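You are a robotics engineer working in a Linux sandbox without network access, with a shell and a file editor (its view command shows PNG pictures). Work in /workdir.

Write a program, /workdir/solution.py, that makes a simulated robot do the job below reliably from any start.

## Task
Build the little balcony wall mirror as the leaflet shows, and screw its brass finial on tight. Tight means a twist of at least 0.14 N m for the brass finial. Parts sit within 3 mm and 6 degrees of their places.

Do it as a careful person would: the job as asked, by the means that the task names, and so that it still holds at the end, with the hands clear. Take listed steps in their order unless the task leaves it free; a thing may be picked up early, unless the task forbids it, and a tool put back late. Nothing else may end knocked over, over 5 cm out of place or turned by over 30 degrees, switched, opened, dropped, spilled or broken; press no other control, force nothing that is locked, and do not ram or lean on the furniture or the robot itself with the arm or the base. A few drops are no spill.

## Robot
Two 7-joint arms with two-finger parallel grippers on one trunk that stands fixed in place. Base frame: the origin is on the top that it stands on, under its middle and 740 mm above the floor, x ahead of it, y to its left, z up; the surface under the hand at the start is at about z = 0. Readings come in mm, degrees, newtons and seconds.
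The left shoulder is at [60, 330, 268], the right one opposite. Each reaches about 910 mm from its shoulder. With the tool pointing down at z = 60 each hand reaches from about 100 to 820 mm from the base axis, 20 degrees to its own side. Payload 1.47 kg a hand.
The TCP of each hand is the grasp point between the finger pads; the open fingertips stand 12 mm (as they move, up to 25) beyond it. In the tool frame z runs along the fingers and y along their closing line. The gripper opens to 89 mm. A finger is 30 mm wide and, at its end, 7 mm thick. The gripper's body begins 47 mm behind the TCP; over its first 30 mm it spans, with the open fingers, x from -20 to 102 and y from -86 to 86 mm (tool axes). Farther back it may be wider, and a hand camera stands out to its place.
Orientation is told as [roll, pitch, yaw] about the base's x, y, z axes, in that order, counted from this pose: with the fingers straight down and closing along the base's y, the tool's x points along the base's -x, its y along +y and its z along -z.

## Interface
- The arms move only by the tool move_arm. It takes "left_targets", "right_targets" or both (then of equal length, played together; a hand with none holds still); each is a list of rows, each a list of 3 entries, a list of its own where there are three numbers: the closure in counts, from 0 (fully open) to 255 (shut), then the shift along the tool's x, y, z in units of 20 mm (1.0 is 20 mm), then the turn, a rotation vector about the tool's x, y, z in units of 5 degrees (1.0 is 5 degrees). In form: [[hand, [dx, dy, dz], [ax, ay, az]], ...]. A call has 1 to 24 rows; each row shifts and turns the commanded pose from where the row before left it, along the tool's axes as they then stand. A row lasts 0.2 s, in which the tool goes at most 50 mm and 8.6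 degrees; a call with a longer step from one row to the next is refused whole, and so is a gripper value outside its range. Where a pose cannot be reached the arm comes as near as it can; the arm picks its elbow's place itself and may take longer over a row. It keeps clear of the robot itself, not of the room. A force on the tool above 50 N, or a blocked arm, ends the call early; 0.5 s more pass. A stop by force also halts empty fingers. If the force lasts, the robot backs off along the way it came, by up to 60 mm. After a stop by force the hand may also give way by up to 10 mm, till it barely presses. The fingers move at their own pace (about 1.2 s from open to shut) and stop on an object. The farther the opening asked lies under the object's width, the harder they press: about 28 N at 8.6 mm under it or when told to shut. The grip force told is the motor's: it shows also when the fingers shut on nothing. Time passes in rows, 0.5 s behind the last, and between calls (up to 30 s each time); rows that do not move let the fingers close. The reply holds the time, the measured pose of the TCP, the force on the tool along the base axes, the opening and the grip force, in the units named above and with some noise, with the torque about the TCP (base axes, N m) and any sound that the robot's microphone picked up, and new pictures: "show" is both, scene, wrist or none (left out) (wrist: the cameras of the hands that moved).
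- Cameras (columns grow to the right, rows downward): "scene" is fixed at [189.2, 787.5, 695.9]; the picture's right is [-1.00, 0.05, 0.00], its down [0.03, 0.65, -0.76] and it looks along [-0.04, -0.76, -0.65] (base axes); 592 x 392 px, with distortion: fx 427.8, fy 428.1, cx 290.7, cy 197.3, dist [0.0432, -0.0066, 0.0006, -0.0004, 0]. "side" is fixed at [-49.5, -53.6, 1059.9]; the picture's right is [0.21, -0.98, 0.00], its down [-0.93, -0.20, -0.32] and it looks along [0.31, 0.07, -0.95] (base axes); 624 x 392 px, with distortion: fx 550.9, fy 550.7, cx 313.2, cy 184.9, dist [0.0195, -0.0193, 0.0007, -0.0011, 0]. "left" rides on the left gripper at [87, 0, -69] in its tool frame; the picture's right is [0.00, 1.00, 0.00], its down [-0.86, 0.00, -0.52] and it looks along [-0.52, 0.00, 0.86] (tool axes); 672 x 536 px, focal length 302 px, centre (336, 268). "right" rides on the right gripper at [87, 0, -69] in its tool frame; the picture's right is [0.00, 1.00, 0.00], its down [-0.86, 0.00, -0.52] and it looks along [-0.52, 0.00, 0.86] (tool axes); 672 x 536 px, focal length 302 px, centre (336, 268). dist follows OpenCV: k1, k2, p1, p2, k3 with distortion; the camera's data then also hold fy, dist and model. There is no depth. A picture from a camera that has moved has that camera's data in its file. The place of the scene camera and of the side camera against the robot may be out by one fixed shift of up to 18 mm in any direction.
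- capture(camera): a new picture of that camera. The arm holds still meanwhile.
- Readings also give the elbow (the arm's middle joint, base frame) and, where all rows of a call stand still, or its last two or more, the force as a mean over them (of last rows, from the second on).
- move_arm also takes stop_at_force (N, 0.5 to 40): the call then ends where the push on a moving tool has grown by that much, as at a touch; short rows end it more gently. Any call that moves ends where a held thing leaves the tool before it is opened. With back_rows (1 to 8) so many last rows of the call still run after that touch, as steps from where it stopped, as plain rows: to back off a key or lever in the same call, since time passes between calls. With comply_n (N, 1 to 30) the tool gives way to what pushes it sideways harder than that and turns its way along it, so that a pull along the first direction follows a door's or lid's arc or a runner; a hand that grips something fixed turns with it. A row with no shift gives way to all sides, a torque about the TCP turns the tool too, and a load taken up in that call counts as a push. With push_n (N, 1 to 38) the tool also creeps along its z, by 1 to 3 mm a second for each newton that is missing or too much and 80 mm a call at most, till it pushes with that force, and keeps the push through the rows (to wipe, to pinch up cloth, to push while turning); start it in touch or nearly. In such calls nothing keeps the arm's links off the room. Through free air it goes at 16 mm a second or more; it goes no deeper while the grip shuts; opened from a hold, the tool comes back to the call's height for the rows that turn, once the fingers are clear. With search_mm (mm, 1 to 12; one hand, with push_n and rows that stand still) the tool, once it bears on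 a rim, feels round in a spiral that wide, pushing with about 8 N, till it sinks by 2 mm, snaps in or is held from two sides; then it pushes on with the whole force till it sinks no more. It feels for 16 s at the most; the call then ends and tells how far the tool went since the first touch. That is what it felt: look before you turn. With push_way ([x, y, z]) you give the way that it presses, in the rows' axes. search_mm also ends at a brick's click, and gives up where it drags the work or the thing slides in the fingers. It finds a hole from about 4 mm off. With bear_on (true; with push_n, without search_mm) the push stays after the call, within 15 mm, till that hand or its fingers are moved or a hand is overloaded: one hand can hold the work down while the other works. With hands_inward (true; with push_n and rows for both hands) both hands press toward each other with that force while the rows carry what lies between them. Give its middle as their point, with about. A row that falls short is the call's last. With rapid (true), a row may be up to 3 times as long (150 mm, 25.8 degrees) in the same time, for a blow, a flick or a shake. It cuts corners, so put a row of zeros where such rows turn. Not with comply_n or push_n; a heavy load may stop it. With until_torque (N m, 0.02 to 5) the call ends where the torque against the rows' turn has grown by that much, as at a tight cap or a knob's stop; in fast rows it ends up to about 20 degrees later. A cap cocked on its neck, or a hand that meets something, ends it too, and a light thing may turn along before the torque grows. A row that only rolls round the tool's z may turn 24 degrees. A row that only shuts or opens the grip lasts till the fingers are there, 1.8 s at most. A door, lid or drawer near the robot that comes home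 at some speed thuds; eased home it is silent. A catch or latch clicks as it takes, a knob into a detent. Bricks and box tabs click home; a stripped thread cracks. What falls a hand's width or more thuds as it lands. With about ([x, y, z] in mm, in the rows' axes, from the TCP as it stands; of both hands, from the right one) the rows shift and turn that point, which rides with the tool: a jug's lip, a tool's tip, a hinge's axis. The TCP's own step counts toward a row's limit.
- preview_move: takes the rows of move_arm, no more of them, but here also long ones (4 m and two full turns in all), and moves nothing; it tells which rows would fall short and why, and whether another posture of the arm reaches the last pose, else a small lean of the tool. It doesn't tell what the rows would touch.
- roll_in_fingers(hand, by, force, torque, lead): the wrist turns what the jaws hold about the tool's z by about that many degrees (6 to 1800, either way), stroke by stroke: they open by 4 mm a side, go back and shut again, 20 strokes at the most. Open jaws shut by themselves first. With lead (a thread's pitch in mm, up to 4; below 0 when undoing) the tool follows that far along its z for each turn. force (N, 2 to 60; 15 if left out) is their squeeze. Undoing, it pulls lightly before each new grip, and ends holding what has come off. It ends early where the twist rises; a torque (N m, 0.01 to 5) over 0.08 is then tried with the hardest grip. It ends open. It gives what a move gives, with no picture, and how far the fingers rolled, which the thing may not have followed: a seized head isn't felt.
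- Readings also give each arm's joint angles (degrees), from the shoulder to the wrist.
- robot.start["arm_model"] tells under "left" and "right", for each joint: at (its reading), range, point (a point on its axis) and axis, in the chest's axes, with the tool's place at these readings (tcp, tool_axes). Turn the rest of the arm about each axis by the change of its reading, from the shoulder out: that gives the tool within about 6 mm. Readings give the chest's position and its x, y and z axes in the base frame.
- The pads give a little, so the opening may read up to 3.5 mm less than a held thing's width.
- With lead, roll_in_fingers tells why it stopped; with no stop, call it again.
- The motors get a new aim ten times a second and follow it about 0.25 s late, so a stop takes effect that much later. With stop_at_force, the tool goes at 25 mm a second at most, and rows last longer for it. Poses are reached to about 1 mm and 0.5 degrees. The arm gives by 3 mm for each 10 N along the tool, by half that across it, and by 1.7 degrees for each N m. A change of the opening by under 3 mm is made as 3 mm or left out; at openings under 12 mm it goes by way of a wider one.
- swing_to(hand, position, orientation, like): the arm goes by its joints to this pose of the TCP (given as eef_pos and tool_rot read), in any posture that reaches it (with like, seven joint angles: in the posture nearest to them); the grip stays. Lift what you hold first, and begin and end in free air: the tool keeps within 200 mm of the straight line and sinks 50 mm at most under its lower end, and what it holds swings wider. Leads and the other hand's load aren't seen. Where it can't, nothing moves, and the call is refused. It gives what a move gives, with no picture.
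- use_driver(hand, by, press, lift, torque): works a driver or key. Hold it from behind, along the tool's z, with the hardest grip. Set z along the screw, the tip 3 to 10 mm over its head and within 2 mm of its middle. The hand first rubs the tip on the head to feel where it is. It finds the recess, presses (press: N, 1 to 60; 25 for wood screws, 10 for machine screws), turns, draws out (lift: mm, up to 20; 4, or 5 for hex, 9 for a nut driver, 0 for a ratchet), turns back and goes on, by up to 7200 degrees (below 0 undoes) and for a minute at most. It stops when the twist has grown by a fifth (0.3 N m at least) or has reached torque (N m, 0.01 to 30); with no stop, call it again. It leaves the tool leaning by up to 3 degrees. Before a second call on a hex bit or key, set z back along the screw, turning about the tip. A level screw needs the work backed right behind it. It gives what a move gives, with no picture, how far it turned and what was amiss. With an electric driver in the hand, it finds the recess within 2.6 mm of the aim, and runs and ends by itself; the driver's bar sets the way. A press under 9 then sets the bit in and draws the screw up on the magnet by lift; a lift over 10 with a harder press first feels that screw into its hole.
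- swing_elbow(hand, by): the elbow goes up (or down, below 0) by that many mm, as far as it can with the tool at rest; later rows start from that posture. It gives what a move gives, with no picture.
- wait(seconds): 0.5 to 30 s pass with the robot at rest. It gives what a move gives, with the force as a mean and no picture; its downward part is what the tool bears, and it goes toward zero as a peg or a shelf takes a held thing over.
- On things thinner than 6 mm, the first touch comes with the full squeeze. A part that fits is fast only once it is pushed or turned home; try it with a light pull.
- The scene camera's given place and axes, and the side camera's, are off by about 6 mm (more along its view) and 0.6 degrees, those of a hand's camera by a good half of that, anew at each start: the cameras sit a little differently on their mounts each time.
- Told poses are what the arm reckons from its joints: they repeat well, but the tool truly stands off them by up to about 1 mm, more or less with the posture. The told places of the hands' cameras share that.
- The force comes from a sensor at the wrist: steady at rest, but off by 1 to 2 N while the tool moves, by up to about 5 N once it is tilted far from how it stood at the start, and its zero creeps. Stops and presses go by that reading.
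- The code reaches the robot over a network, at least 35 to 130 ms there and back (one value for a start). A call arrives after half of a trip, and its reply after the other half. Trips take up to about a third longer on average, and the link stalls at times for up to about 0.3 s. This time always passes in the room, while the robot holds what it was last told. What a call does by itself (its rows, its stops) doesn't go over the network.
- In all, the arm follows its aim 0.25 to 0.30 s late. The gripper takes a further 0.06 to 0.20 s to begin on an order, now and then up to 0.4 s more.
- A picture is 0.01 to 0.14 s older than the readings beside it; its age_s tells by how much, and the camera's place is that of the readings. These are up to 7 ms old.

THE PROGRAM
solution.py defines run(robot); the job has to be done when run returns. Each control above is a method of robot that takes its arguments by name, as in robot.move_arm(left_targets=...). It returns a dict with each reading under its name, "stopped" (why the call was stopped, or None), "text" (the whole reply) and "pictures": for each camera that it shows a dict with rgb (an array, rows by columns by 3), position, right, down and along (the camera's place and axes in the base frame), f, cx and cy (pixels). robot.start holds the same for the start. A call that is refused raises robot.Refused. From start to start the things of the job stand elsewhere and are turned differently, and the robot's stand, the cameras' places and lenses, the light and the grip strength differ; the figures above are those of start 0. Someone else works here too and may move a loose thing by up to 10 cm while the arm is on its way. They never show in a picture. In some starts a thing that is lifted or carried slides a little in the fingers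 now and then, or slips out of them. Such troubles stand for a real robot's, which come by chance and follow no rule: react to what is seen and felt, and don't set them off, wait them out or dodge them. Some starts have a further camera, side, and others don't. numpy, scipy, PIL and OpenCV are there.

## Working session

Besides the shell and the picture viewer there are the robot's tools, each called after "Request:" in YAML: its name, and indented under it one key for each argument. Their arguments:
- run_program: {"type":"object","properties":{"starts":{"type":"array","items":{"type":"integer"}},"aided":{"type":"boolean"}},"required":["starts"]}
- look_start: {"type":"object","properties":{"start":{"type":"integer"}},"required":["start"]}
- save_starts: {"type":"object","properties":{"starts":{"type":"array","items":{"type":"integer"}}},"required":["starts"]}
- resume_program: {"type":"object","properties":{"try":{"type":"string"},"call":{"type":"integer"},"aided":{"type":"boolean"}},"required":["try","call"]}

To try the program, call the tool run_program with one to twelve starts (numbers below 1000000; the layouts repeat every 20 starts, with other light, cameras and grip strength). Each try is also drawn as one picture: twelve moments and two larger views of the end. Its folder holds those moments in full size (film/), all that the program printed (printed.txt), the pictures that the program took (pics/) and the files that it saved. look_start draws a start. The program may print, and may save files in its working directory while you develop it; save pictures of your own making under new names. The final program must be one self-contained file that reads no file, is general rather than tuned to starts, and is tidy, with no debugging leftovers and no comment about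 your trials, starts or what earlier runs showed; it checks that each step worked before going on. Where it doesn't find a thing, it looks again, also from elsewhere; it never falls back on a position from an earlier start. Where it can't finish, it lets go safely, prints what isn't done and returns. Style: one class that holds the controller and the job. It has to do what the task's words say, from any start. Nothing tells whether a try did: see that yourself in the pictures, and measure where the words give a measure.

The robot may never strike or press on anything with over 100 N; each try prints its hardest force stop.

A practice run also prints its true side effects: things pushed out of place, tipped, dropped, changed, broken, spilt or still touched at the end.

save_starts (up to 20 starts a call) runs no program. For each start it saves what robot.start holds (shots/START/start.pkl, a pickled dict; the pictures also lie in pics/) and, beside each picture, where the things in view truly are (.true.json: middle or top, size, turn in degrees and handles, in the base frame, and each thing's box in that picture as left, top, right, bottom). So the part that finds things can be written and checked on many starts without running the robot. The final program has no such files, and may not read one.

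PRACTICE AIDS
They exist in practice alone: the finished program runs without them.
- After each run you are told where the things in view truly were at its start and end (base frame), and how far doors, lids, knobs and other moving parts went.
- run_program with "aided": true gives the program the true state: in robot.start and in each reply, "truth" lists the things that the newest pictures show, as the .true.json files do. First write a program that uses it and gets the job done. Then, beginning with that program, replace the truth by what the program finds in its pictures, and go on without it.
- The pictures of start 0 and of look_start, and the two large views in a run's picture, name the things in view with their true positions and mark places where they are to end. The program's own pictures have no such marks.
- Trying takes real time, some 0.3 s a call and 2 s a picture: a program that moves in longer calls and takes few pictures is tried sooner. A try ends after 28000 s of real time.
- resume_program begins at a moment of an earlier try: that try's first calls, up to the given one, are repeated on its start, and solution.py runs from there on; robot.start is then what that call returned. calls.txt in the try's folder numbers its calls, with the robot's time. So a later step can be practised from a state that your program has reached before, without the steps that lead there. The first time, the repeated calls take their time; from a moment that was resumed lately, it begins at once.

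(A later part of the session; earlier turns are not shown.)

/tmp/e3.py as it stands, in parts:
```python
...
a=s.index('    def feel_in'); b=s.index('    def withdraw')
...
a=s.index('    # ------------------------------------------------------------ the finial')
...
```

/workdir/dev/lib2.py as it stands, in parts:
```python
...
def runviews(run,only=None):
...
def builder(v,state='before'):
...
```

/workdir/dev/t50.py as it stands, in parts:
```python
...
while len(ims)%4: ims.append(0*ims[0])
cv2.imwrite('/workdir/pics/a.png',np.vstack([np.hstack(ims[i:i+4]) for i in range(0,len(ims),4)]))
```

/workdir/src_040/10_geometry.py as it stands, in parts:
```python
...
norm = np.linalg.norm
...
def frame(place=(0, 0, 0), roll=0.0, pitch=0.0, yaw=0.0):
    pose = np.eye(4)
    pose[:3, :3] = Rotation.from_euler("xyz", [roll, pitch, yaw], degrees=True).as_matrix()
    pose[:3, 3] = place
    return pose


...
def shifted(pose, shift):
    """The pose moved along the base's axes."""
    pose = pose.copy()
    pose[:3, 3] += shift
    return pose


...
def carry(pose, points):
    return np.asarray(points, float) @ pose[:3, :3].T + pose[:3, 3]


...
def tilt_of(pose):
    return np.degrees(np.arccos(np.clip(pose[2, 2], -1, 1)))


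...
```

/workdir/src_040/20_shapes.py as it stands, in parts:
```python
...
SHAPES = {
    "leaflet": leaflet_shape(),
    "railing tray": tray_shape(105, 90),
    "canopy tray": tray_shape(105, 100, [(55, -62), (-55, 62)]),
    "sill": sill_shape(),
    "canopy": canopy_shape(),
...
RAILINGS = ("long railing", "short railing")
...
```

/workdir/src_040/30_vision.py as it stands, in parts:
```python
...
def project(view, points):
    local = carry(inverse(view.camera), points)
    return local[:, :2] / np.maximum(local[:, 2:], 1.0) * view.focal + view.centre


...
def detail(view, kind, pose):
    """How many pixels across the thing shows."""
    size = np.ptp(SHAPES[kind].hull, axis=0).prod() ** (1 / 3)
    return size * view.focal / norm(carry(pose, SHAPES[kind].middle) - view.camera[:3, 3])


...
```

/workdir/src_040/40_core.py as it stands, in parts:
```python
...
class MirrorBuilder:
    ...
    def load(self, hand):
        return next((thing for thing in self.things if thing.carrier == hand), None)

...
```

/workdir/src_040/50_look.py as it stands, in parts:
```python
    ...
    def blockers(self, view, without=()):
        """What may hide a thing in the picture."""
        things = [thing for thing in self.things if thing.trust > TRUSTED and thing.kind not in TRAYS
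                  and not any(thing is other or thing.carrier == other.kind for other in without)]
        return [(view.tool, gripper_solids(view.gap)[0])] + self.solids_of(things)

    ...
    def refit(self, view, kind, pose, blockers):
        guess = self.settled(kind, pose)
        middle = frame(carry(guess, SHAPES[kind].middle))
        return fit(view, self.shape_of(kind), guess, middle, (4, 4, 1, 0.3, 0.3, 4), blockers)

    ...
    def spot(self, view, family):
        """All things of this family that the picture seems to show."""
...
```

Request:
run_program:
  starts: [62,63,66,69,70,44]
  aided: true

```text
start 62: the program ran to its end; ended at 174 s after 117 calls; force stops 0; side effects: none; picture: runs/041_start62/film.png
truly, at the start (base frame, mm): mirror wall sill middle [255.0, 89.0, 88.0], turned 79.0 degrees; short railing middle [251.0, 412.0, 24.0], turned -101.0 degrees; short railing middle [233.0, 318.0, 24.0], turned -101.0 degrees; long railing middle [300.0, 353.0, 24.0], turned -101.0 degrees; turned pillar middle [197.0, 414.0, 66.0], turned -101.0 degrees; turned pillar middle [182.0, 335.0, 66.0], turned -101.0 degrees; red canopy middle [304.0, -222.0, 16.0], turned -91.0 degrees; white dome middle [39.0, -208.0, 14.0], turned 51.0 degrees; brass finial middle [122.0, -161.0, 10.0], turned -119.0 degrees; balcony mirror leaflet middle [492.0, -254.0, 133.0], turned -94.0 degrees
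truly, at the end (base frame, mm): mirror wall sill middle [256.0, 89.0, 88.0], turned 79.0 degrees; short railing middle [248.0, 23.0, 30.0], turned 169.0 degrees; short railing middle [386.0, 181.0, 3.0], turned 134.0 degrees; long railing middle [301.0, 353.0, 24.0], turned -101.0 degrees; turned pillar middle [197.0, 414.0, 66.0], turned -101.0 degrees; turned pillar middle [182.0, 335.0, 66.0], turned -101.0 degrees; red canopy middle [304.0, -222.0, 16.0], turned -91.0 degrees; white dome middle [39.0, -208.0, 14.0], turned 51.0 degrees; brass finial middle [122.0, -161.0, 10.0], turned -119.0 degrees; railing tray middle [246.0, 364.0, 8.0], turned -101.0 degrees
Setback: there is no way to take the short railing.
Setback: there is no way to take the short railing.
Setback: there is no way to take the short railing.
Setback: there is no way to take the short railing.

start 63: the program ran to its end; ended at 449 s after 247 calls; force stops 0; side effects: none; picture: runs/041_start63/film.png
truly, at the start (base frame, mm): mirror wall sill middle [288.0, -112.0, 88.0], turned -9.0 degrees; short railing middle [297.0, 276.0, 24.0], turned -100.0 degrees; short railing middle [281.0, 181.0, 24.0], turned -100.0 degrees; long railing middle [348.0, 218.0, 24.0], turned -100.0 degrees; turned pillar middle [244.0, 277.0, 66.0], turned -100.0 degrees; turned pillar middle [230.0, 198.0, 66.0], turned -100.0 degrees; red canopy middle [349.0, -350.0, 16.0], turned -90.0 degrees; white dome middle [175.0, -386.0, 14.0], turned -127.0 degrees; brass finial middle [257.0, -361.0, 15.0], turned 31.0 degrees; balcony mirror leaflet middle [587.0, -346.0, 133.0], turned -86.0 degrees; canopy tray middle [310.0, -350.0, 7.0], turned -90.0 degrees; railing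 tray middle [294.0, 228.0, 8.0], turned -100.0 degrees
truly, at the end (base frame, mm): mirror wall sill middle [288.0, -113.0, 88.0], turned -9.0 degrees; short railing middle [266.0, 553.0, 3.0], turned -68.0 degrees; short railing middle [221.0, -107.0, 30.0], turned 81.0 degrees; long railing middle [348.0, 218.0, 24.0], turned -100.0 degrees; turned pillar middle [244.0, 277.0, 66.0], turned -100.0 degrees; turned pillar middle [230.0, 198.0, 66.0], turned -100.0 degrees; red canopy middle [349.0, -350.0, 16.0], turned -90.0 degrees; white dome middle [175.0, -386.0, 14.0], turned -127.0 degrees; brass finial middle [257.0, -361.0, 15.0], turned 31.0 degrees
Setback: the short railing is nowhere to be seen.
Setback: the short railing is nowhere to be seen.
Setback: the short railing is nowhere to be seen.
Setback: the short railing is nowhere to be seen.

start 66: the program ran to its end; ended at 1214 s after 964 calls; force stops 0; side effects: jh front is still touched; picture: runs/041_start66/film.png
truly, at the start (base frame, mm): mirror wall sill middle [233.0, 60.0, 88.0], turned -156.0 degrees; short railing middle [264.0, 485.0, 24.0], turned -90.0 degrees; short railing middle [264.0, 389.0, 24.0], turned -90.0 degrees; long railing middle [324.0, 436.0, 24.0], turned -90.0 degrees; turned pillar middle [211.0, 477.0, 66.0], turned -90.0 degrees; turned pillar middle [211.0, 397.0, 66.0], turned -90.0 degrees; red canopy middle [299.0, -150.0, 16.0], turned -90.0 degrees; white dome middle [204.0, -105.0, 19.0], turned -90.0 degrees; brass finial middle [116.0, -88.0, 10.0], turned -7.0 degrees; balcony mirror leaflet middle [520.0, -133.0, 133.0], turned -89.0 degrees; canopy tray middle [260.0, -150.0, 7.0], turned -90.0 degrees
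truly, at the end (base frame, mm): mirror wall sill middle [235.0, 64.0, 88.0], turned -156.0 degrees; short railing middle [173.0, 42.0, 30.0], turned -66.0 degrees; short railing middle [293.0, 95.0, 30.0], turned -66.0 degrees; long railing middle [222.0, 91.0, 131.0], turned 24.0 degrees; turned pillar middle [211.0, 477.0, 66.0], turned -90.0 degrees; turned pillar middle [211.0, 397.0, 66.0], turned -90.0 degrees; red canopy middle [299.0, -150.0, 16.0], turned -90.0 degrees; white dome middle [204.0, -105.0, 19.0], turned -90.0 degrees; brass finial middle [116.0, -88.0, 10.0], turned -7.0 degrees; canopy tray middle [260.0, -150.0, 7.0], turned -90.0 degrees; balcony mirror leaflet middle [532.0, -127.0, 133.0], turned -92.0 degrees; railing tray middle [269.0, 437.0, 8.0], turned -90.0 degrees
Setback: the long railing does not go into its slot.
Setback: the long railing does not go into its slot.
Setback: the long railing does not go into its slot.
Setback: the long railing does not go into its slot.

start 69: the program ran to its end; ended at 659 s after 549 calls; force stops 0; side effects: none; picture: runs/041_start69/film.png
truly, at the start (base frame, mm): mirror wall sill middle [258.0, 0.0, 88.0], turned 12.0 degrees; short railing middle [288.0, 469.0, 24.0], turned -80.0 degrees; short railing middle [304.0, 374.0, 24.0], turned -80.0 degrees; long railing middle [355.0, 432.0, 24.0], turned -80.0 degrees; turned pillar middle [237.0, 452.0, 66.0], turned -80.0 degrees; turned pillar middle [250.0, 373.0, 66.0], turned -80.0 degrees; red canopy middle [339.0, -192.0, 16.0], turned -90.0 degrees; white dome middle [228.0, -118.0, 19.0], turned 12.0 degrees; brass finial middle [154.0, -189.0, 10.0], turned 140.0 degrees; balcony mirror leaflet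 middle [570.0, -166.0, 133.0], turned -102.0 degrees; railing tray middle [301.0, 422.0, 8.0], turned -80.0 degrees; canopy tray middle [300.0, -192.0, 7.0], turned -90.0 degrees
truly, at the end (base frame, mm): mirror wall sill middle [259.0, -1.0, 88.0], turned 13.0 degrees; short railing middle [324.0, 9.0, 30.0], turned 103.0 degrees; short railing middle [196.0, -20.0, 30.0], turned 103.0 degrees; long railing middle [265.0, -29.0, 30.0], turned -167.0 degrees; turned pillar middle [237.0, 452.0, 66.0], turned -81.0 degrees; turned pillar middle [250.0, 373.0, 66.0], turned -80.0 degrees; red canopy middle [339.0, -192.0, 16.0], turned -90.0 degrees; white dome middle [228.0, -118.0, 19.0], turned 12.0 degrees; brass finial middle [154.0, -189.0, 10.0], turned 140.0 degrees; canopy tray middle [300.0, -192.0, 7.0], turned -90.0 degrees; balcony mirror leaflet middle [570.0, -166.0, 133.0], turned -102.0 degrees
Setback: the short railing does not go into its seat.
Setback: the short railing lies in the fingers in no known way.

start 70: the program ran to its end; ended at 522 s after 383 calls; force stops 0; side effects: none; picture: runs/041_start70/film.png
truly, at the start (base frame, mm): mirror wall sill middle [251.0, 0.0, 88.0], turned 121.0 degrees; short railing middle [282.0, 384.0, 24.0], turned -79.0 degrees; short railing middle [300.0, 290.0, 24.0], turned -79.0 degrees; long railing middle [350.0, 348.0, 24.0], turned -79.0 degrees; turned pillar middle [231.0, 366.0, 66.0], turned -79.0 degrees; turned pillar middle [247.0, 287.0, 66.0], turned -79.0 degrees; red canopy middle [349.0, -250.0, 16.0], turned -90.0 degrees; white dome middle [254.0, -205.0, 19.0], turned -90.0 degrees; brass finial middle [171.0, -197.0, 10.0], turned -111.0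 degrees; balcony mirror leaflet middle [563.0, -248.0, 133.0], turned -84.0 degrees; railing tray middle [296.0, 338.0, 8.0], turned -79.0 degrees; canopy tray middle [310.0, -250.0, 7.0], turned -90.0 degrees
truly, at the end (base frame, mm): mirror wall sill middle [253.0, 0.0, 88.0], turned 121.0 degrees; short railing middle [223.0, 59.0, 30.0], turned -149.0 degrees; short railing middle [292.0, -54.0, 30.0], turned -149.0 degrees; long railing middle [278.0, 14.0, 30.0], turned -59.0 degrees; turned pillar middle [232.0, 365.0, 66.0], turned -79.0 degrees; turned pillar middle [247.0, 287.0, 66.0], turned -79.0 degrees; red canopy middle [349.0, -250.0, 16.0], turned -90.0 degrees; white dome middle [254.0, -205.0, 19.0], turned -90.0 degrees; brass finial middle [171.0, -197.0, 10.0], turned -111.0 degrees; canopy tray middle [310.0, -250.0, 7.0], turned -90.0 degrees; balcony mirror leaflet middle [563.0, -248.0, 133.0], turned -84.0 degrees; railing tray middle [296.0, 338.0, 8.0], turned -79.0 degrees
Setback: the right hand is stopped on its way.
Setback: the long railing lies in the fingers in no known way.

start 44: the program ran to its end; ended at 1033 s after 562 calls; force stops 0; side effects: none; picture: runs/041_start44/film.png
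truly, at the start (base frame, mm): mirror wall sill middle [235.0, 5.0, 88.0], turned -115.0 degrees; short railing middle [309.0, 324.0, 24.0], turned -91.0 degrees; short railing middle [308.0, 228.0, 24.0], turned -91.0 degrees; long railing middle [369.0, 276.0, 24.0], turned -91.0 degrees; turned pillar middle [256.0, 317.0, 66.0], turned -91.0 degrees; turned pillar middle [255.0, 237.0, 66.0], turned -91.0 degrees; red canopy middle [298.0, -227.0, 16.0], turned 7.0 degrees; white dome middle [140.0, -251.0, 14.0], turned -164.0 degrees; brass finial middle [248.0, -305.0, 21.0], turned -90.0 degrees; balcony mirror leaflet middle [590.0, -204.0, 133.0], turned -98.0 degrees; canopy tray middle [310.0, -250.0, 7.0], turned -90.0 degrees; railing tray middle [314.0, 276.0, 8.0], turned -91.0 degrees
truly, at the end (base frame, mm): mirror wall sill middle [234.0, 5.0, 88.0], turned -115.0 degrees; short railing middle [363.0, -504.0, 36.0], turned 60.0 degrees; short railing middle [258.0, 66.0, 30.0], turned -25.0 degrees; long railing middle [369.0, 276.0, 24.0], turned -91.0 degrees; turned pillar middle [256.0, 317.0, 66.0], turned -91.0 degrees; turned pillar middle [255.0, 237.0, 66.0], turned -91.0 degrees; red canopy middle [298.0, -227.0, 16.0], turned 7.0 degrees; white dome middle [140.0, -251.0, 14.0], turned -164.0 degrees; brass finial middle [248.0, -305.0, 21.0], turned -90.0 degrees
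Setback: the left hand is stopped on its way.
Setback: the short railing lies in the fingers in no known way.
Setback: the short railing is nowhere to be seen.
Setback: the short railing is nowhere to be seen.
Setback: the short railing is nowhere to be seen.
Setback: the short railing is nowhere to be seen.
```

```bash
cd /workdir; for s in 62 63 44 69 70 66; do echo == $s; grep -v " review \|sill True\|^  File\|^    [a-z~^ ]" runs/041_start$s/log.txt | sed -n '/TOPPLED/,$p' | grep -v "PRESS.*railing short [0-4]\.\|PRESS.*railing short -0\|STASH\|None$" | sed 's/ T \[[^]]*\]//; s/ railing//g' | cut -c1-175 | head -$((s==62||s==63?5:36)); done
```

```text
== 62
TOPPLED [380. 180.   0.]
==== STEP 1 short t134
SETBACK #104 RuntimeError: there is no way to take the short | add add fetch choose
==== STEP 1 short t149
SETBACK #108 RuntimeError: there is no way to take the short | add add fetch choose
== 63
TOPPLED [260. 550.   0.]
==== STEP 1 short t141
SETBACK #135 RuntimeError: the short is nowhere to be seen | add add fetch locate
==== STEP 1 short t216
SETBACK #172 RuntimeError: the short is nowhere to be seen | add add fetch locate
== 44
== 69
TOPPLED [380. 200.   0.]
==== STEP 1 short t363
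plan left land short [375.1 192.6   2.8] y169.9 t90.0 0.2s 4 previews cost 27.2 tool [403.1 206.9  25. ] hd -190 lean -0 local [-25.   22.3  19. ]
plan right land short [375.1 192.6   2.8] y169.9 t90.0 0.2s 5 previews cost 32.0 tool [353.9 215.7  25.1] hd -10 lean 0 local [25.  22.3 19. ]
#338 hold short m0.69 s1.00 m0.68 s1.00  [-0.4, -0.2, -0.1, 0.0, 0.0, -0.5] gap 37.8
#338 HANDOVER left
   REFUSED swing_to it found no way there; nothing moved
#342 hold short m0.70 s1.00 m0.76 s1.00  [0.0, -0.1, 0.0, -0.2, -0.1, -0.0] gap 37.8
#350 HANDED right 6
#351 hold short m0.80 s1.00 m0.78 s1.00  [-0.2, 0.1, 0.1, 0.0, 0.1, 0.1] gap 5.9
leads_on True [ 360. -440.    0.] y-30.0 t0.1 0.0s
PRESS short short 5.7 at [382.2, -453.1, 46.5] F [0.1, -0.7, 0.0] #357
plan right seat short [ 359.6 -439.9    0.2] y149.5 t0.2 0.1s 4 previews cost 2.9 tool [ 368.2 -445.1   45.9] hd -211 lean -0 local [-10.    0.   45.7]
plan right seat short [ 358.3 -439.9   -1.1] y149.3 t0.3 0.0s 4 previews cost 2.9 tool [ 367.1 -445.    44.6] hd -211 lean -0 local [-10.    0.   45.7]
#410 hold short m0.87 s1.00 m0.88 s1.00  [-0.1, -0.2, -0.0, 0.1, -0.2, -0.0] gap 5.9
#416 hold short m0.90 s1.00 m0.90 s1.00  [0.0, 0.1, -0.1, 0.3, 0.3, -0.1] gap 5.9
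#419 hold short m0.85 s1.00 m0.85 s1.00  [0.0, 0.1, -0.1, -0.2, -0.1, -0.2] gap 5.9
PRESS short short 5.1 at [325.2, -1.0, 56.8] F [0.1, -0.3, 0.0] #426
#427 hold short m0.82 s0.90 m0.82 s0.90  [-0.1, 0.0, 0.1, -0.1, -0.1, -0.0] gap 5.9
#431 SEAT short True m1.00 s0.90 [0.2, -0.1, -0.1, -0.0, -0.1, -0.0, 0.4]
plan left seat long [355.1 431.5   4.4] y99.4 t0.0 0.8s 7 previews cost 4.7 tool [349.4 465.8  49.9] hd -81 lean -10 local [-34.7   0.   45.4]
#451 hold long m0.77 s1.00 m0.77 s1.00  [-0.1, -0.0, -0.1, -0.0, -0.4, 0.2] gap 5.9
TOPPLED [380. 200.   0.]
==== STEP 2 long t553
plan left land long [391.  196.1   3.2] y79.0 t89.9 0.2s 4 previews cost 25.5 tool [416.3 226.8  25.5] hd -101 lean 0 local [35.  22.3 19. ]
plan right land long [391.  196.1   3.2] y79.0 t89.9 0.3s 5 previews cost 31.2 tool [402.9 158.1  25.5] hd 79 lean -0 local [ 35.  -22.3  19. ]
#483 hold long m0.74 s1.00 m0.75 s1.00  [0.0, -0.1, 0.3, -0.1, -0.2, 0.1] gap 37.8
#483 HANDOVER left
   REFUSED swing_to it found no way there; nothing moved
#487 hold long m0.75 s1.00 m0.75 s1.00  [-0.2, -0.0, -0.3, -0.1, 0.1, -0.1] gap 37.8
#495 HANDED right 6
#496 hold long m0.82 s0.93 m0.81 s0.92  [0.1, -0.5, 0.0, -0.1, -0.2, 0.1] gap 5.9
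leads_on True [ 360.  -440.     0.1] y149.9 t0.1 0.5s
plan right seat long [ 361.  -439.9    0.4] y150.1 t0.1 0.5s 4 previews cost 5.4 tool [ 398.2 -461.4   46. ] hd -210 lean -0 local [-43.    0.   45.7]
#523 hold long m0.89 s0.89 m0.89 s0.89  [0.3, -0.5, 0.1, -0.1, -0.4, 0.2] gap 5.9
#528 hold long m0.85 s0.90 m0.85 s0.89  [0.1, 0.0, -0.0, 0.0, 0.3, -0.0] gap 5.9
== 70
TOPPLED [420. 180.   0.]
==== STEP 1 short t140
plan left land short [446.2 164.6   3.3] y-121.4 t89.9 0.2s 4 previews cost 25.4 tool [443.1 195.7  25.6] hd -121 lean 0 local [-25.   22.3  19. ]
plan right land short [446.2 164.6   3.3] y-121.4 t89.9 0.2s 5 previews cost 30.4 tool [443.1 195.7  25.6] hd -121 lean 0 local [-25.   22.3  19. ]
plan left land short [412.9 185.2   2.7] y-121.6 t90.0 0.2s 4 previews cost 27.8 tool [416.1 153.9  25. ] hd 58 lean 0 local [ 25.  -22.3  19. ]
plan right land short [412.9 185.2   2.7] y-121.6 t90.0 0.2s 5 previews cost 33.2 tool [442.2 196.5  24.9] hd -122 lean -0 local [-25.  -22.3  19. ]
#142 hold short m0.84 s1.00 m0.83 s1.00  [0.0, 0.7, 0.0, 0.0, -0.2, -0.5] gap 38.2
#142 HANDOVER left
   REFUSED swing_to it found no way there; nothing moved
#145 hold short m0.62 s1.00 m0.78 s1.00  [-0.9, 0.0, 1.5, -0.0, 3.3, 0.2] gap 38.2
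#153 HANDED right 6
#154 hold short m0.93 s1.00 m0.93 s1.00  [-1.2, -0.0, -0.4, -0.1, 0.2, -0.0] gap 6.1
leads_on True [ 360.1 -500.     0. ] y120.2 t0.2 0.0s
PRESS short short 5.2 at [373.0, -521.9, 45.8] F [-0.4, -0.2, 0.6] #159
plan right seat short [ 359.8 -500.    -0.3] y120.2 t0.1 0.0s 4 previews cost 2.5 tool [ 364.9 -508.7   45.4] hd -240 lean -0 local [-10.    0.   45.7]
#180 hold short m0.45 s1.00 m0.44 s1.00  [0.0, 0.2, -0.0, 0.1, -0.1, -0.2] gap 6.1
#187 hold short m0.78 s1.00 m0.82 s1.00  [-0.0, 0.5, -0.3, 0.2, 0.4, -0.6] gap 6.1
#190 hold short m0.82 s1.00 m0.83 s1.00  [-0.0, -0.0, -0.1, -0.1, -0.3, 0.1] gap 6.1
#198 hold short m0.81 s0.88 m0.81 s0.88  [-0.1, -0.0, 0.2, -0.0, -0.2, 0.0] gap 6.1
#202 SEAT short True m0.92 s0.90 [0.1, -0.0, 0.4, -0.3, -0.1, 0.3, 0.4]
plan left seat long [348.6 349.6   4. ] y101.6 t0.5 0.7s 7 previews cost 5.2 tool [355.3 315.6  49.5] hd -258 lean -10 local [-34.7   0.   45.4]
#222 hold long m0.75 s1.00 m0.75 s1.00  [-0.0, -0.2, 0.0, -0.2, -0.1, -0.3] gap 6.1
TOPPLED [460. 120.   0.]
==== STEP 2 long t292
plan left land long [469.9 111.    2.7] y-152.5 t90.1 0.3s 4 previews cost 28.5 tool [430.1 111.7  24.9] hd 28 lean 0 local [35.  22.3 19. ]
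plan right land long [469.9 111.    2.7] y-152.5 t90.1 0.3s 5 previews cost 33.2 tool [430.1 111.7  24.9] hd 28 lean 0 local [35.  22.3 19. ]
#272 hold long m0.74 s1.00 m0.77 s1.00  [-0.1, -0.5, 0.2, -0.1, 0.1, -0.2] gap 38.2
#272 HANDOVER left
#274 hold long m0.72 s1.00 m0.73 s1.00  [0.1, -0.0, -0.0, -0.1, 0.1, -0.0] gap 38.2
#282 HANDED right 6
#283 hold long m0.91 s0.93 m0.91 s0.93  [0.1, -0.2, 0.0, 0.0, -0.6, -0.1] gap 6.1
leads_on True [ 360.1 -499.9    0. ] y120.2 t0.3 0.4s
   #286 t390 swing_to {} -> [ 377.6 -530.2  126.4] F [-0.3  0.   0. ] gap 0.0 | stopped (right hand): the held thing left the tool; the commanded pose is now the measured one 
SETBACK #286 RuntimeError: the right hand is stopped on its way | add add fetch set_aside travel swing
==== STEP 2 long t395
plan right seat long [ 359.  -497.7   -0.4] y120.3 t0.3 0.6s 4 previews cost 4.3 tool [ 376.7 -527.8   44.9] hd -240 lean -10 local [-34.7   0.   45.4]
== 66
TOPPLED [460. 380.   0.]
==== STEP 1 short t144
plan left seat short [452.2 387.3  -0.1] y-121.8 t0.1 0.0s 4 previews cost 4.0 tool [457.5 395.7  45.6] hd -122 lean 0 local [-10.    0.   45.7]
#118 hold short m0.90 s1.00 m0.89 s1.00  [0.2, -0.1, -0.2, -0.0, -0.3, 0.3] gap 5.9
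#124 hold short m0.91 s1.00 m0.89 s1.00  [-0.1, -0.2, -0.1, -0.3, 0.5, 0.1] gap 5.9
#127 hold short m0.84 s1.00 m0.87 s1.00  [-0.0, -0.0, -0.1, 0.1, -0.3, -0.1] gap 5.9
PRESS short short 5.5 at [166.5, 49.4, 57.0] F [0.1, 0.2, 0.7] #134
#135 hold short m0.78 s0.90 m0.78 s0.90  [-0.1, -0.0, 0.2, 0.0, -0.3, -0.0] gap 5.9
#139 SEAT short True m0.92 s0.90 [-0.2, 0.2, 0.3, -0.4, -0.0, 0.4, 0.4]
plan left seat long [322.8 436.4   4.7] y89.5 t0.1 0.6s 4 previews cost 5.7 tool [323.2 471.1  50.2] hd -90 lean -10 local [-34.7   0.   45.4]
#158 hold long m0.90 s1.00 m0.90 s1.00  [0.3, -0.2, 0.1, 0.1, -0.3, 0.1] gap 5.9
TOPPLED [520. 220.   0.]
==== STEP 2 long t239
plan left seat long [515.6 207.    0.4] y150.6 t0.4 0.7s 4 previews cost 5.1 tool [485.3 224.4  45.7] hd -209 lean 10 local [34.7  0.  45.4]
plan left land long [530.5 233.9   3.6] y-29.1 t90.0 0.3s 4 previews cost 24.7 tool [551.9 200.2  25.9] hd -209 lean -0 local [35.  22.3 19. ]
plan right land long [530.5 233.9   3.6] y-29.1 t90.0 0.3s 5 previews cost 31.6 tool [490.7 234.2  25.9] hd -29 lean 0 local [ 35.  -22.3  19. ]
plan left land long [510.8 196.9   3.3] y151.0 t90.0 0.3s 4 previews cost 25.7 tool [550.7 196.6  25.5] hd -209 lean -0 local [ 35.  -22.3  19. ]
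plan right land long [510.8 196.9   3.3] y151.0 t90.0 0.5s 6 previews cost 32.1 tool [489.4 230.5  25.6] hd -29 lean 0 local [35.  22.3 19. ]
#218 hold long m0.51 s1.00 m0.52 s1.00  [-0.5, -0.2, 0.1, 0.1, -0.1, 0.2] gap 38.1
#218 HANDOVER left
#220 hold long m0.53 s1.00 m0.54 s1.00  [-0.2, 0.1, -0.0, -0.1, 0.1, -0.1] gap 38.1
#228 HANDED right 6
#229 hold long m0.90 s0.92 m0.91 s0.89  [-0.4, 0.7, -0.2, 0.0, -0.1, -0.1] gap 5.9
leads_on True [ 380. -440.    0.] y-59.8 t0.0 0.4s
PRESS long short 5.2 at [399.5, -471.3, 46.7] F [-0.5, -0.1, 1.3] #235
plan right seat long [ 380.5 -440.5   -0. ] y120.3 t0.0 0.5s 4 previews cost 5.4 tool [ 402.3 -477.6   45.7] hd -240 lean 0 local [-43.    0.   45.7]
#256 hold long m0.72 s0.87 m0.72 s0.86  [-0.1, 0.6, -0.0, 0.2, -0.1, 0.1] gap 5.9
#263 hold long m0.88 s0.87 m0.87 s0.87  [-0.0, -0.0, -0.0, -0.1, 0.3, -0.0] gap 5.9
#266 hold long m0.82 s0.88 m0.83 s0.88  [-0.0, -0.0, 0.0, 0.0, 0.1, -0.0] gap 5.9
PRESS long short 15.1 at [260.7, 106.3, 75.8] F [-0.1, 0.0, 0.9] #270
PRESS long short 14.9 at [261.3, 106.5, 75.6] F [-0.5, 0.0, 0.7] #273
PRESS long short 15.1 at [261.2, 106.0, 75.8] F [-0.3, 0.0, 1.4] #276
PRESS long short 15.0 at [261.4, 107.3, 75.7] F [-0.2, -0.3, 1.3] #279
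PRESS long short 14.9 at [261.8, 106.5, 75.6] F [-0.7, 0.0, 1.4] #282
PRESS long short 14.9 at [261.0, 106.3, 75.6] F [-0.4, -0.2, 1.4] #285
#286 hold long m0.86 s0.88 m0.86 s0.88  [0.1, -0.0, 0.0, -0.1, 0.0, -0.0] gap 5.9
```

```bash
cd /workdir && for s in 62 63 66 44; do echo == $s; grep " review \|TOPPLED\|HANDOVER\|SETBACK" runs/041_start$s/log.txt | sed -n '/TOPPLED/,$p' | grep -o "^#[0-9]* review [a-z]*\|TOPPLED\|SETBACK #[0-9]*\|#[0-9]* HANDOVER\|\(shor\|lonr\):[^ ]*" | tr '\n' ' ' | sed 's/ review//g' | cut -c1-900; echo; done; grep -v " review \|^  File\|^    [a-z~^ ]" runs/041_start44/log.txt | sed -n '/STEP 1/,$p' | cut -c1-200 | head -24
```

```text
== 62
TOPPLED SETBACK #104 SETBACK #108 SETBACK #112 SETBACK #116 

== 63
TOPPLED SETBACK #135 SETBACK #172 SETBACK #209 SETBACK #247 

== 66
TOPPLED #108 left lonr:0.65 shor:0.92 #111 left lonr:0.65 shor:0.95 #148 left lonr:0.96 #151 left lonr:1.00 TOPPLED #178 left lonr:0.54(e4,-0,0) #191 left lonr:0.51(e5,-0,0) #194 left lonr:0.65 #208 left lonr:0.51 #211 left lonr:0.64 #218 HANDOVER #239 right lonr:0.88(e1,0,-180) #246 right lonr:0.87(e1,0,-180) #249 right lonr:0.95(e1,0,-180) SETBACK #421 SETBACK #592 #610 right lonr:0.90 #617 right lonr:0.89 #620 right lonr:0.96 SETBACK #792 SETBACK #963 

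== 44

==== STEP 1 short railing t297
#205 SHOW short railing m0.41 s0.77 [-16.3, -0.2, 23.5, 0.2, 63.3, 0.1]
#208 hold short railing m0.53 s1.00 m0.54 s1.00  [-0.0, 0.3, 0.0, -0.0, -0.0, 0.0] gap 6.1
leads_on False [ 350.5 -526.5   36. ] y60.1 t90.0 0.2s
leads_on False [ 376.4 -500.5   36. ] y-149.9 t90.0 0.2s
leads_on False [ 343.6 -519.5   36. ] y30.1 t90.0 0.2s
leads_on False [ 360. -529.   36.] y90.1 t90.0 0.3s
leads_on False [ 263.6 -539.5   36. ] y30.1 t90.0 0.3s
leads_on False [ 376.5 -519.5   36. ] y150.1 t90.0 0.3s
leads_on False [ 369.5 -526.4   36. ] y120.1 t90.0 0.3s
leads_on False [ 270.5 -546.5   36. ] y60.1 t90.0 0.3s
leads_on False [409.5 -46.4  36. ] y120.1 t90.0 0.2s
leads_on False [ 296.4 -520.5   36. ] y-149.9 t90.0 0.3s
leads_on False [ 379. -510.   36.] y-179.9 t90.0 0.3s
leads_on False [ 341. -510.   36.] y0.1 t90.0 0.2s
leads_on False [416.4 -20.5  36. ] y-149.9 t90.0 0.2s
leads_on False [ 261. -530.   36.] y0.1 t90.0 0.3s
leads_on False [ 343.5 -500.5   36. ] y-29.9 t90.0 0.3s
leads_on False [ 263.5 -520.5   36. ] y-29.9 t90.0 0.2s
leads_on False [ 299. -530.   36.] y-179.9 t90.0 0.2s
leads_on False [ 280. -549.   36.] y90.1 t90.0 0.2s
leads_on False [400. -49.  36.] y90.1 t90.0 0.2s
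leads_on False [381. -30.  36.] y0.1 t90.0 0.2s
leads_on False [390.5 -46.5  36. ] y60.1 t90.0 0.2s
```

```bash
cd /workdir && grep -v "^  File\|^    [a-z~^ ]\|leads_on" runs/041_start44/log.txt | sed -n '/STEP 0/,$p' | grep -v "PRESS\|sill True" | cut -c1-200 | grep -n "" | sed -n '1,400p' | grep -i "setback\|STEP\|SHOW\|plan\|hold" | head -30;  grep -A12 TOPPLED runs/041_start62/log.txt | cut -c1-150; cat > dev/t48.py <<'E'
exec(open('/workdir/dev/lib2.py').read())
import pickle
for s in (62,63,44,66,69,70):
    V=pickle.load(open('/workdir/runs/041_start%d/views.pkl'%s,'rb'))
    print(s,[(n,int(norm(np.array(x['centre'])-d['camera'][:3,3])),x['name'][0]) for n,d in V.items() for x in d['truth'] or [] if 'railing' in x['name'] and 'tray' not in x['name'] and x.get('tilt',0)>60 and x['centre'][2]<40][:40])
print([x for x in V[max(n for n in V if n<142)]['truth'] if 'short' in x['name']])
E
python3 dev/t48.py
```

```text
1:==== STEP 0 short railing t59
2:plan left seat short railing [309.5 229.6   4.7] y-91.1 t0.4 1.2s 4 previews cost 7.0 tool [309.8 258.7  49.9] hd -91 lean -15 local [-29.1   0.   45.1]
5:#50 hold short railing m0.89 s1.00 m0.89 s1.00  [-0.5, 0.4, -0.0, -0.1, 0.0, -0.4] gap 6.1
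6:#56 hold short railing m0.76 s1.00 m0.76 s1.00  [0.2, 0.1, 0.1, -0.1, 0.2, 0.2] gap 6.1
7:#59 hold short railing m0.77 s1.00 m0.92 s1.00  [-0.9, -0.1, 0.3, -0.1, 3.6, -0.1] gap 6.1
8:#70 hold short railing m0.89 s0.90 m0.91 s0.92  [-0.0, -0.2, -0.0, -0.2, 0.1, -0.1] gap 6.1
10:plan left seat short railing [309.2 325.4   5.7] y-90.8 t0.1 1.5s 4 previews cost 8.6 tool [309.5 350.2  51.1] hd 89 lean 10 local [-24.7   0.   45.4]
11:plan right seat short railing [309.2 325.4   5.7] y-90.8 t0.1 2.2s 0 previews None
13:plan left seat short railing [310.2 325.5   4.8] y-91.4 t0.3 1.6s 4 previews cost 8.6 tool [310.6 350.2  50.3] hd 89 lean 10 local [-24.7   0.   45.4]
14:plan right seat short railing [310.2 325.5   4.8] y-91.4 t0.3 2.4s 0 previews None
16:plan left seat short railing [310.5 325.3   4.7] y-90.7 t0.3 1.5s 4 previews cost 8.6 tool [310.6 349.9  50.2] hd 89 lean 10 local [-24.7   0.   45.4]
17:plan right seat short railing [310.5 325.3   4.7] y-90.7 t0.3 2.2s 0 previews None
20:#109 hold short railing m0.92 s1.00 m0.93 s1.00  [-0.0, 0.2, 0.1, 0.0, 0.1, -0.1] gap 6.1
22:SETBACK #111 RuntimeError: the left hand is stopped on its way | topple travel swing
23:plan left seat short railing [349. 473.   0.] y-143.3 t0.0 0.6s 4 previews cost 5.5 tool [364.4 484.5  45.5] hd -143 lean 10 local [-19.3   0.   45.4]
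25:plan left seat short railing [357.1 470.8   2.9] y-143.1 t90.0 0.0s 0 previews None
26:plan right seat short railing [357.1 470.8   2.9] y-143.1 t90.0 0.0s 0 previews None
27:plan left land short railing [357.1 470.8   2.9] y-143.1 t90.0 0.2s 4 previews cost 27.9 tool [365.6 500.9  25.2] hd -143 lean 0 local [-25.   22.3  19. ]
28:plan right land short railing [357.1 470.8   2.9] y-143.1 t90.0 0.1s 0 previews None
31:#163 hold short railing m0.66 s1.00 m0.66 s1.00  [-0.2, -0.7, -0.0, -0.3, 0.1, 0.1] gap 38.0
33:#165 hold short railing m0.51 s1.00 m0.67 s1.00  [-1.4, 0.3, 2.2, 0.8, 4.5, -0.3] gap 38.0
35:#174 hold short railing m0.78 s1.00 m0.78 s1.00  [0.3, 0.1, -0.1, -0.4, -0.6, 0.1] gap 6.1
37:plan right seat short railing [ 360.1 -511.     0. ] y120.2 t0.3 0.8s 4 previews cost 5.0 tool [ 371.5 -530.4   45.4] hd -240 lean 10 local [-22.3   0.   45.4]
40:#200 hold short railing m0.31 s1.00 m0.36 s1.00  [0.0, 0.0, -0.0, -0.0, 0.0, 0.0] gap 6.1
41:SETBACK #200 RuntimeError: the short railing lies in the fingers in no known way | topple fetch pick check_hold check_hold
43:==== STEP 1 short railing t297
44:#205 SHOW short railing m0.41 s0.77 [-16.3, -0.2, 23.5, 0.2, 63.3, 0.1]
45:#208 hold short railing m0.53 s1.00 m0.54 s1.00  [-0.0, 0.3, 0.0, -0.0, -0.0, 0.0] gap 6.1
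47:plan right seat short railing [ 357.2 -522.9    0.1] y67.2 t0.1 0.6s 4 previews cost 5.3 tool [ 349.8 -540.8   45.6] hd 67 lean 10 local [-19.3   0.   45.4]
49:SETBACK #308 RuntimeError: the short railing is nowhere to be seen | add add fetch locate
TOPPLED [380. 180.   0.]
STASH 1 call 99
==== STEP 1 short railing t134
plan left seat short railing [233.7 330.3   7.4] y-105.6 t89.9 0.0s 0 previews None
plan right seat short railing [233.7 330.3   7.4] y-105.6 t89.9 0.0s 0 previews None
plan left land short railing [233.7 330.3   7.4] y-105.6 t89.9 0.1s 0 previews None
plan right land short railing [233.7 330.3   7.4] y-105.6 t89.9 0.1s 0 previews None
SETBACK #104 RuntimeError: there is no way to take the short railing | add add fetch choose
==== STEP 1 short railing t149
plan left seat short railing [233.7 330.3   7.4] y-105.6 t89.9 0.0s 0 previews None
plan right seat short railing [233.7 330.3   7.4] y-105.6 t89.9 0.0s 0 previews None
plan left land short railing [233.7 330.3   7.4] y-105.6 t89.9 0.1s 0 previews None
plan right land short railing [233.7 330.3   7.4] y-105.6 t89.9 0.1s 0 previews None
62 [(101, 518, 's'), (104, 252, 's'), (108, 233, 's'), (112, 232, 's'), (116, 233, 's')]
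63 [(101, 583, 's'), (103, 596, 's'), (105, 493, 's'), (107, 485, 's'), (109, 755, 's'), (111, 470, 's'), (113, 702, 's'), (115, 784, 's'), (119, 906, 's'), (121, 892, 's'), (124, 909, 's'), (127, 1109, 's'), (129, 755, 's'), (131, 1124, 's'), (133, 741, 's'), (135, 716, 's'), (139, 583, 's'), (141, 596, 's'), (143, 493, 's'), (145, 486, 's'), (147, 755, 's'), (149, 470, 's'), (151, 702, 's'), (153, 783, 's'), (157, 906, 's'), (159, 893, 's'), (162, 909, 's'), (164, 1110, 's'), (166, 755, 's'), (168, 1125, 's'), (170, 741, 's'), (172, 716, 's'), (176, 583, 's'), (178, 596, 's'), (180, 493, 's'), (182, 486, 's'), (184, 756, 's'), (186, 470, 's'), (188, 702, 's'), (190, 784, 's')]
44 [(114, 567, 's'), (116, 546, 's'), (118, 474, 's'), (120, 461, 's'), (122, 695, 's'), (124, 467, 's'), (127, 268, 's'), (129, 567, 's'), (131, 545, 's'), (133, 475, 's'), (135, 462, 's'), (137, 695, 's'), (139, 467, 's'), (146, 256, 's'), (153, 234, 's'), (156, 157, 's'), (217, 244, 's'), (220, 869, 's'), (222, 821, 's'), (224, 861, 's'), (226, 1043, 's'), (228, 681, 's'), (230, 1069, 's'), (232, 685, 's'), (234, 693, 's'), (238, 553, 's'), (240, 520, 's'), (243, 235, 's'), (246, 868, 's'), (248, 822, 's'), (250, 861, 's'), (252, 1042, 's'), (254, 682, 's'), (256, 1069, 's'), (258, 685, 's'), (260, 693, 's'), (264, 553, 's'), (266, 519, 's'), (273, 232, 's'), (276, 868, 's')]
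66 [(166, 584, 'l'), (169, 267, 'l'), (171, 584, 'l'), (178, 243, 'l'), (191, 239, 'l'), (194, 164, 'l'), (208, 239, 'l'), (211, 162, 'l'), (239, 221, 'l'), (246, 246, 'l'), (249, 183, 'l')]
69 [(313, 503, 's'), (316, 245, 's'), (328, 224, 's'), (331, 148, 's'), (458, 517, 'l'), (461, 243, 'l'), (473, 230, 'l'), (476, 154, 'l')]
70 [(105, 537, 's'), (108, 253, 's'), (120, 234, 's'), (132, 233, 's'), (135, 156, 's'), (229, 558, 'l'), (231, 460, 'l'), (233, 481, 'l'), (235, 557, 'l'), (237, 500, 'l'), (240, 254, 'l'), (242, 559, 'l'), (244, 460, 'l'), (246, 482, 'l'), (248, 556, 'l'), (250, 501, 'l'), (262, 238, 'l'), (265, 165, 'l')]
[{'name': 'short railing', 'centre': [429.0, 175.0, 3.0], 'size': [72.0, 6.0, 38.0], 'yaw': -122.0, 'tilt': 90, 'foot_top_z': [0.0, 6.0]}, {'name': 'short railing', 'centre': [291.0, -53.0, 30.0], 'size': [72.0, 6.0, 38.0], 'yaw': -149.0, 'tilt': 0, 'foot_top_z': [11.0, 49.0]}]
```

```bash
cd /workdir && cat > dev/t49.py <<'E'
exec(open('/workdir/dev/lib2.py').read())
ims=[]
for s,ns in ((62,[101,104,108]),(63,[105,111]),(66,[178,194,220,246]),(70,[108,240,265])):
    V=runviews('041_start%d'%s,ns)
    for n,v in V.items():
        x=[x for x in v.truth if 'railing' in x['name'] and 'tray' not in x['name'] and x.get('tilt',0)>60][0]
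        c=project(v,np.array([x['centre']],float))[0]; d=norm(np.array(x['centre'])-v.camera[:3,3]); r=int(max(40,(130 if x['name'][0]=='l' else 90)*302/d))
        if s==62: r=260; c=np.array([336,268.])
        im=cv2.getRectSubPix(np.ascontiguousarray(v.rgb),(2*r,2*r),tuple(c)); im=cv2.resize(im,(370,370),interpolation=cv2.INTER_CUBIC)[...,::-1].copy()
        cv2.putText(im,'%d #%d d%d'%(s,n,d),(4,16),0,0.55,(0,0,0),2); ims.append(im)
cv2.imwrite('/workdir/pics/a.png',np.vstack([np.hstack(ims[i:i+4]) for i in (0,4,8)]))
E
python3 dev/t49.py
```

```text
(no output)
```

View /workdir/pics/a.png

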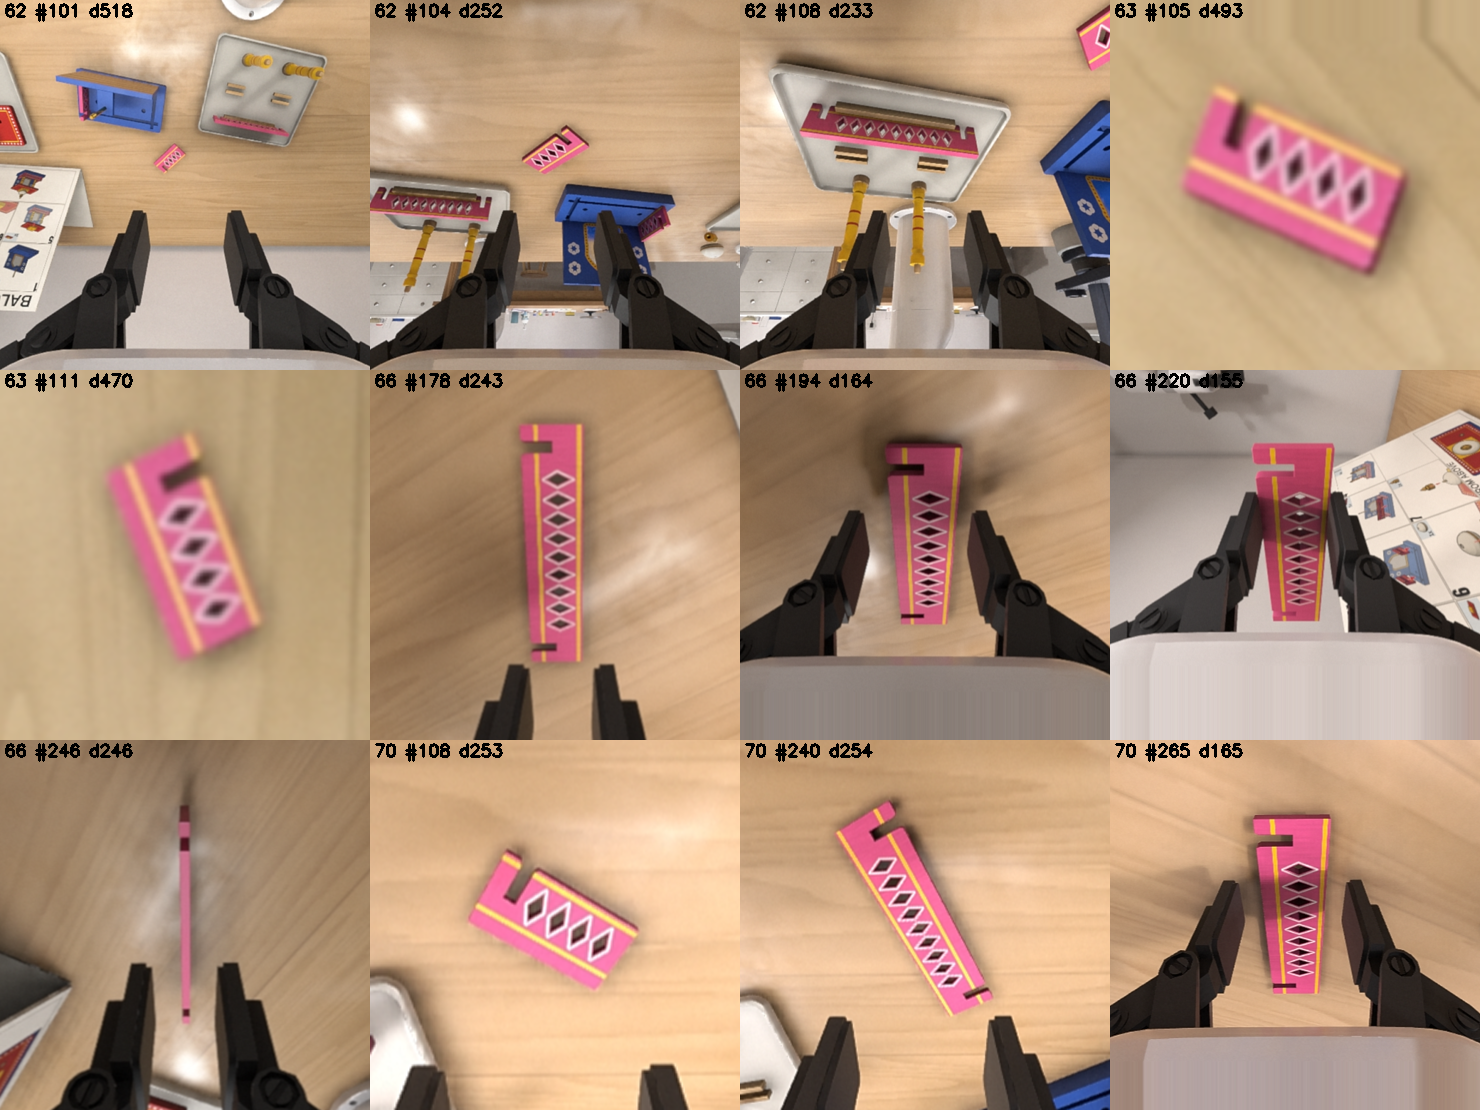

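```bash
cd /workdir && cat > dev/t55.py <<'E'
exec(open('/workdir/dev/lib2.py').read())
SETS=((62,[101,104]),(63,[105,111]),(66,[166,169,178,191,194]),(69,[313,316,328,331,458,461,473]),(70,[105,108,120,135,229,231,240,262,265]),(44,[114,118,127,146,156]))
def flats():
  for s,ns in SETS:
    for n,v in runviews('041_start%d'%s,ns).items():
        x=[x for x in v.truth if 'railing' in x['name'] and 'tray' not in x['name'] and x.get('tilt',0)>60][0]
        yield s,n,v,x
if __name__=='__main__':
  for s,n,v,x in flats():
    k=x['name']; m=SHAPES[k]; b=builder(v,'before'); b.things=[t for t in b.things if t.kind!=k or t.carrier]; out=[]
    for yaw,roll in ((0,90),(0,-90),(180,90),(180,-90))[:4 if k[0]=='s' else 2]:
        P=frame(yaw=x['yaw']+yaw)@frame(roll=roll); P=shifted(P,x['centre']-carry(P,m.middle))
        r=b.refit(v,k,P,b.blockers(v)); out.append('%.2f/%.1f'%(r.match,np.sum(r.ends-0.6)))
    b.upset|={k}; F=b.spot(v,RAILINGS)
    F=[f for f in F if f.kind==k]
    print(s,n,k[0],'d%.0f'%detail(v,k,P),' '.join(out),'|',' '.join('e%.0f t%.0f %.2f'%(norm(carry(f.pose,m.middle)-x['centre']),tilt_of(f.pose),f.trust) for f in F)[:110])
E
python3 dev/t55.py
```

```text
62 101 s d15 0.53/-4.2 0.44/-5.8 0.47/-5.7 0.50/-4.2 | e163 t0 0.69 e163 t0 0.65 e228 t0 0.56 e227 t0 0.58 e4 t90 0.65 e4 t90 0.60
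62 104 s d30 0.75/-1.1 0.49/-4.2 0.43/-4.2 0.66/-3.3 | e2 t90 0.75 e1 t90 0.66 e196 t90 0.56 e197 t90 0.54
63 105 s d16 0.51/-7.0 0.65/-4.2 0.66/-4.2 0.53/-7.4 | e384 t0 0.67 e1 t90 0.65 e308 t0 0.58 e384 t0 0.63 e2 t90 0.65 e308 t0 0.58 e1 t90 0.55 e1 t90 0.52
63 111 s d16 0.43/0.0 0.60/0.0 0.50/0.0 0.46/0.0 | e21 t0 0.74 e21 t0 0.73 e307 t0 0.64 e307 t0 0.65 e382 t0 0.64 e382 t0 0.58 e2 t90 0.60
66 166 l d17 0.58/-4.2 0.52/1.4 | e18 t0 0.57 e3 t90 0.57
66 169 l d37 0.39/0.0 0.55/0.0 | 
66 178 l d41 0.42/0.0 0.59/0.0 | e4 t90 0.54
66 191 l d42 0.36/-4.2 0.54/2.8 | e22 t0 0.73
66 194 l d60 0.64/0.2 0.79/2.8 | e1 t90 0.65
69 313 s d15 0.57/2.8 0.62/2.8 0.51/2.8 0.60/2.8 | e268 t0 0.52 e264 t0 0.55 e24 t0 0.60 e24 t0 0.60 e183 t0 0.58 e2 t90 0.65 e3 t90 0.56 e3 t90 0.59 e180 t0 0.5
69 316 s d31 0.54/-2.6 0.73/0.8 0.64/0.8 0.55/-2.7 | e1 t90 0.73 e1 t90 0.64 e3 t90 0.55 e3 t90 0.54 e184 t0 0.59 e183 t0 0.55
69 328 s d34 0.49/-4.2 0.71/2.1 0.61/2.0 0.35/-1.4 | e4 t90 0.63 e24 t0 0.58 e181 t0 0.58 e4 t90 0.50 e182 t0 0.53 e24 t0 0.52 e0 t90 0.61
69 331 s d52 0.72/2.8 0.90/2.4 0.78/2.2 0.74/2.8 | e1 t90 0.90 e1 t90 0.78 e1 t90 0.74 e1 t90 0.72
69 458 l d19 0.88/0.0 0.49/-0.1 | e3 t90 0.88
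69 461 l d41 0.79/4.5 0.65/0.0 | e3 t91 0.65
69 473 l d43 0.64/2.8 0.44/-4.2 | e21 t0 0.72
70 105 s d14 0.44/-6.2 0.74/-4.2 0.66/-4.2 0.46/-5.3 | e3 t90 0.74 e153 t0 0.59 e232 t0 0.52 e230 t0 0.52 e3 t90 0.66 e152 t0 0.53
70 108 s d30 0.57/0.0 0.70/-2.5 0.56/-5.1 0.64/0.0 | e1 t90 0.65 e1 t90 0.68 e1 t90 0.57 e1 t90 0.57
70 120 s d33 0.50/-4.2 0.73/2.8 0.63/2.8 0.52/-4.2 | e0 t90 0.73 e0 t90 0.63 e0 t90 0.52 e152 t0 0.52 e0 t90 0.50 e152 t0 0.52
70 135 s d49 0.69/2.8 0.90/2.8 0.77/2.8 0.71/2.8 | e1 t90 0.90 e1 t90 0.77 e1 t90 0.72 e1 t90 0.71
70 229 l d18 0.57/-4.2 0.38/-5.6 | 
70 231 l d22 0.59/0.0 0.52/0.8 | 
70 240 l d39 0.43/1.0 0.59/0.0 | 
70 262 l d42 0.44/-4.2 0.63/2.8 | 
70 265 l d60 0.71/2.8 0.88/2.8 | 
44 114 s d14 0.43/-5.8 0.56/-3.3 0.55/-3.3 0.46/-6.0 | e252 t0 0.59 e252 t0 0.55 e172 t0 0.57 e171 t0 0.55
44 118 s d16 0.43/-7.2 0.62/-3.0 0.53/-3.1 0.44/-7.3 | e254 t0 0.63 e171 t0 0.62 e254 t0 0.64 e171 t0 0.59 e2 t90 0.62
44 127 s d29 0.62/-6.9 0.77/-4.2 0.68/-4.2 0.63/-6.4 | e3 t90 0.77 e3 t90 0.68 e0 t90 0.63 e0 t90 0.62 e172 t0 0.61 e172 t0 0.58
44 146 s d30 0.42/-4.2 0.64/2.7 0.54/2.1 0.36/0.8 | e172 t0 0.67 e23 t0 0.68 e172 t0 0.67 e23 t0 0.64 e1 t90 0.64 e254 t1 0.52 e0 t90 0.54
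44 156 s d49 0.61/0.5 0.79/2.8 0.68/2.8 0.63/0.5 | e1 t90 0.78 e1 t90 0.67 e1 t90 0.62 e1 t90 0.60
```

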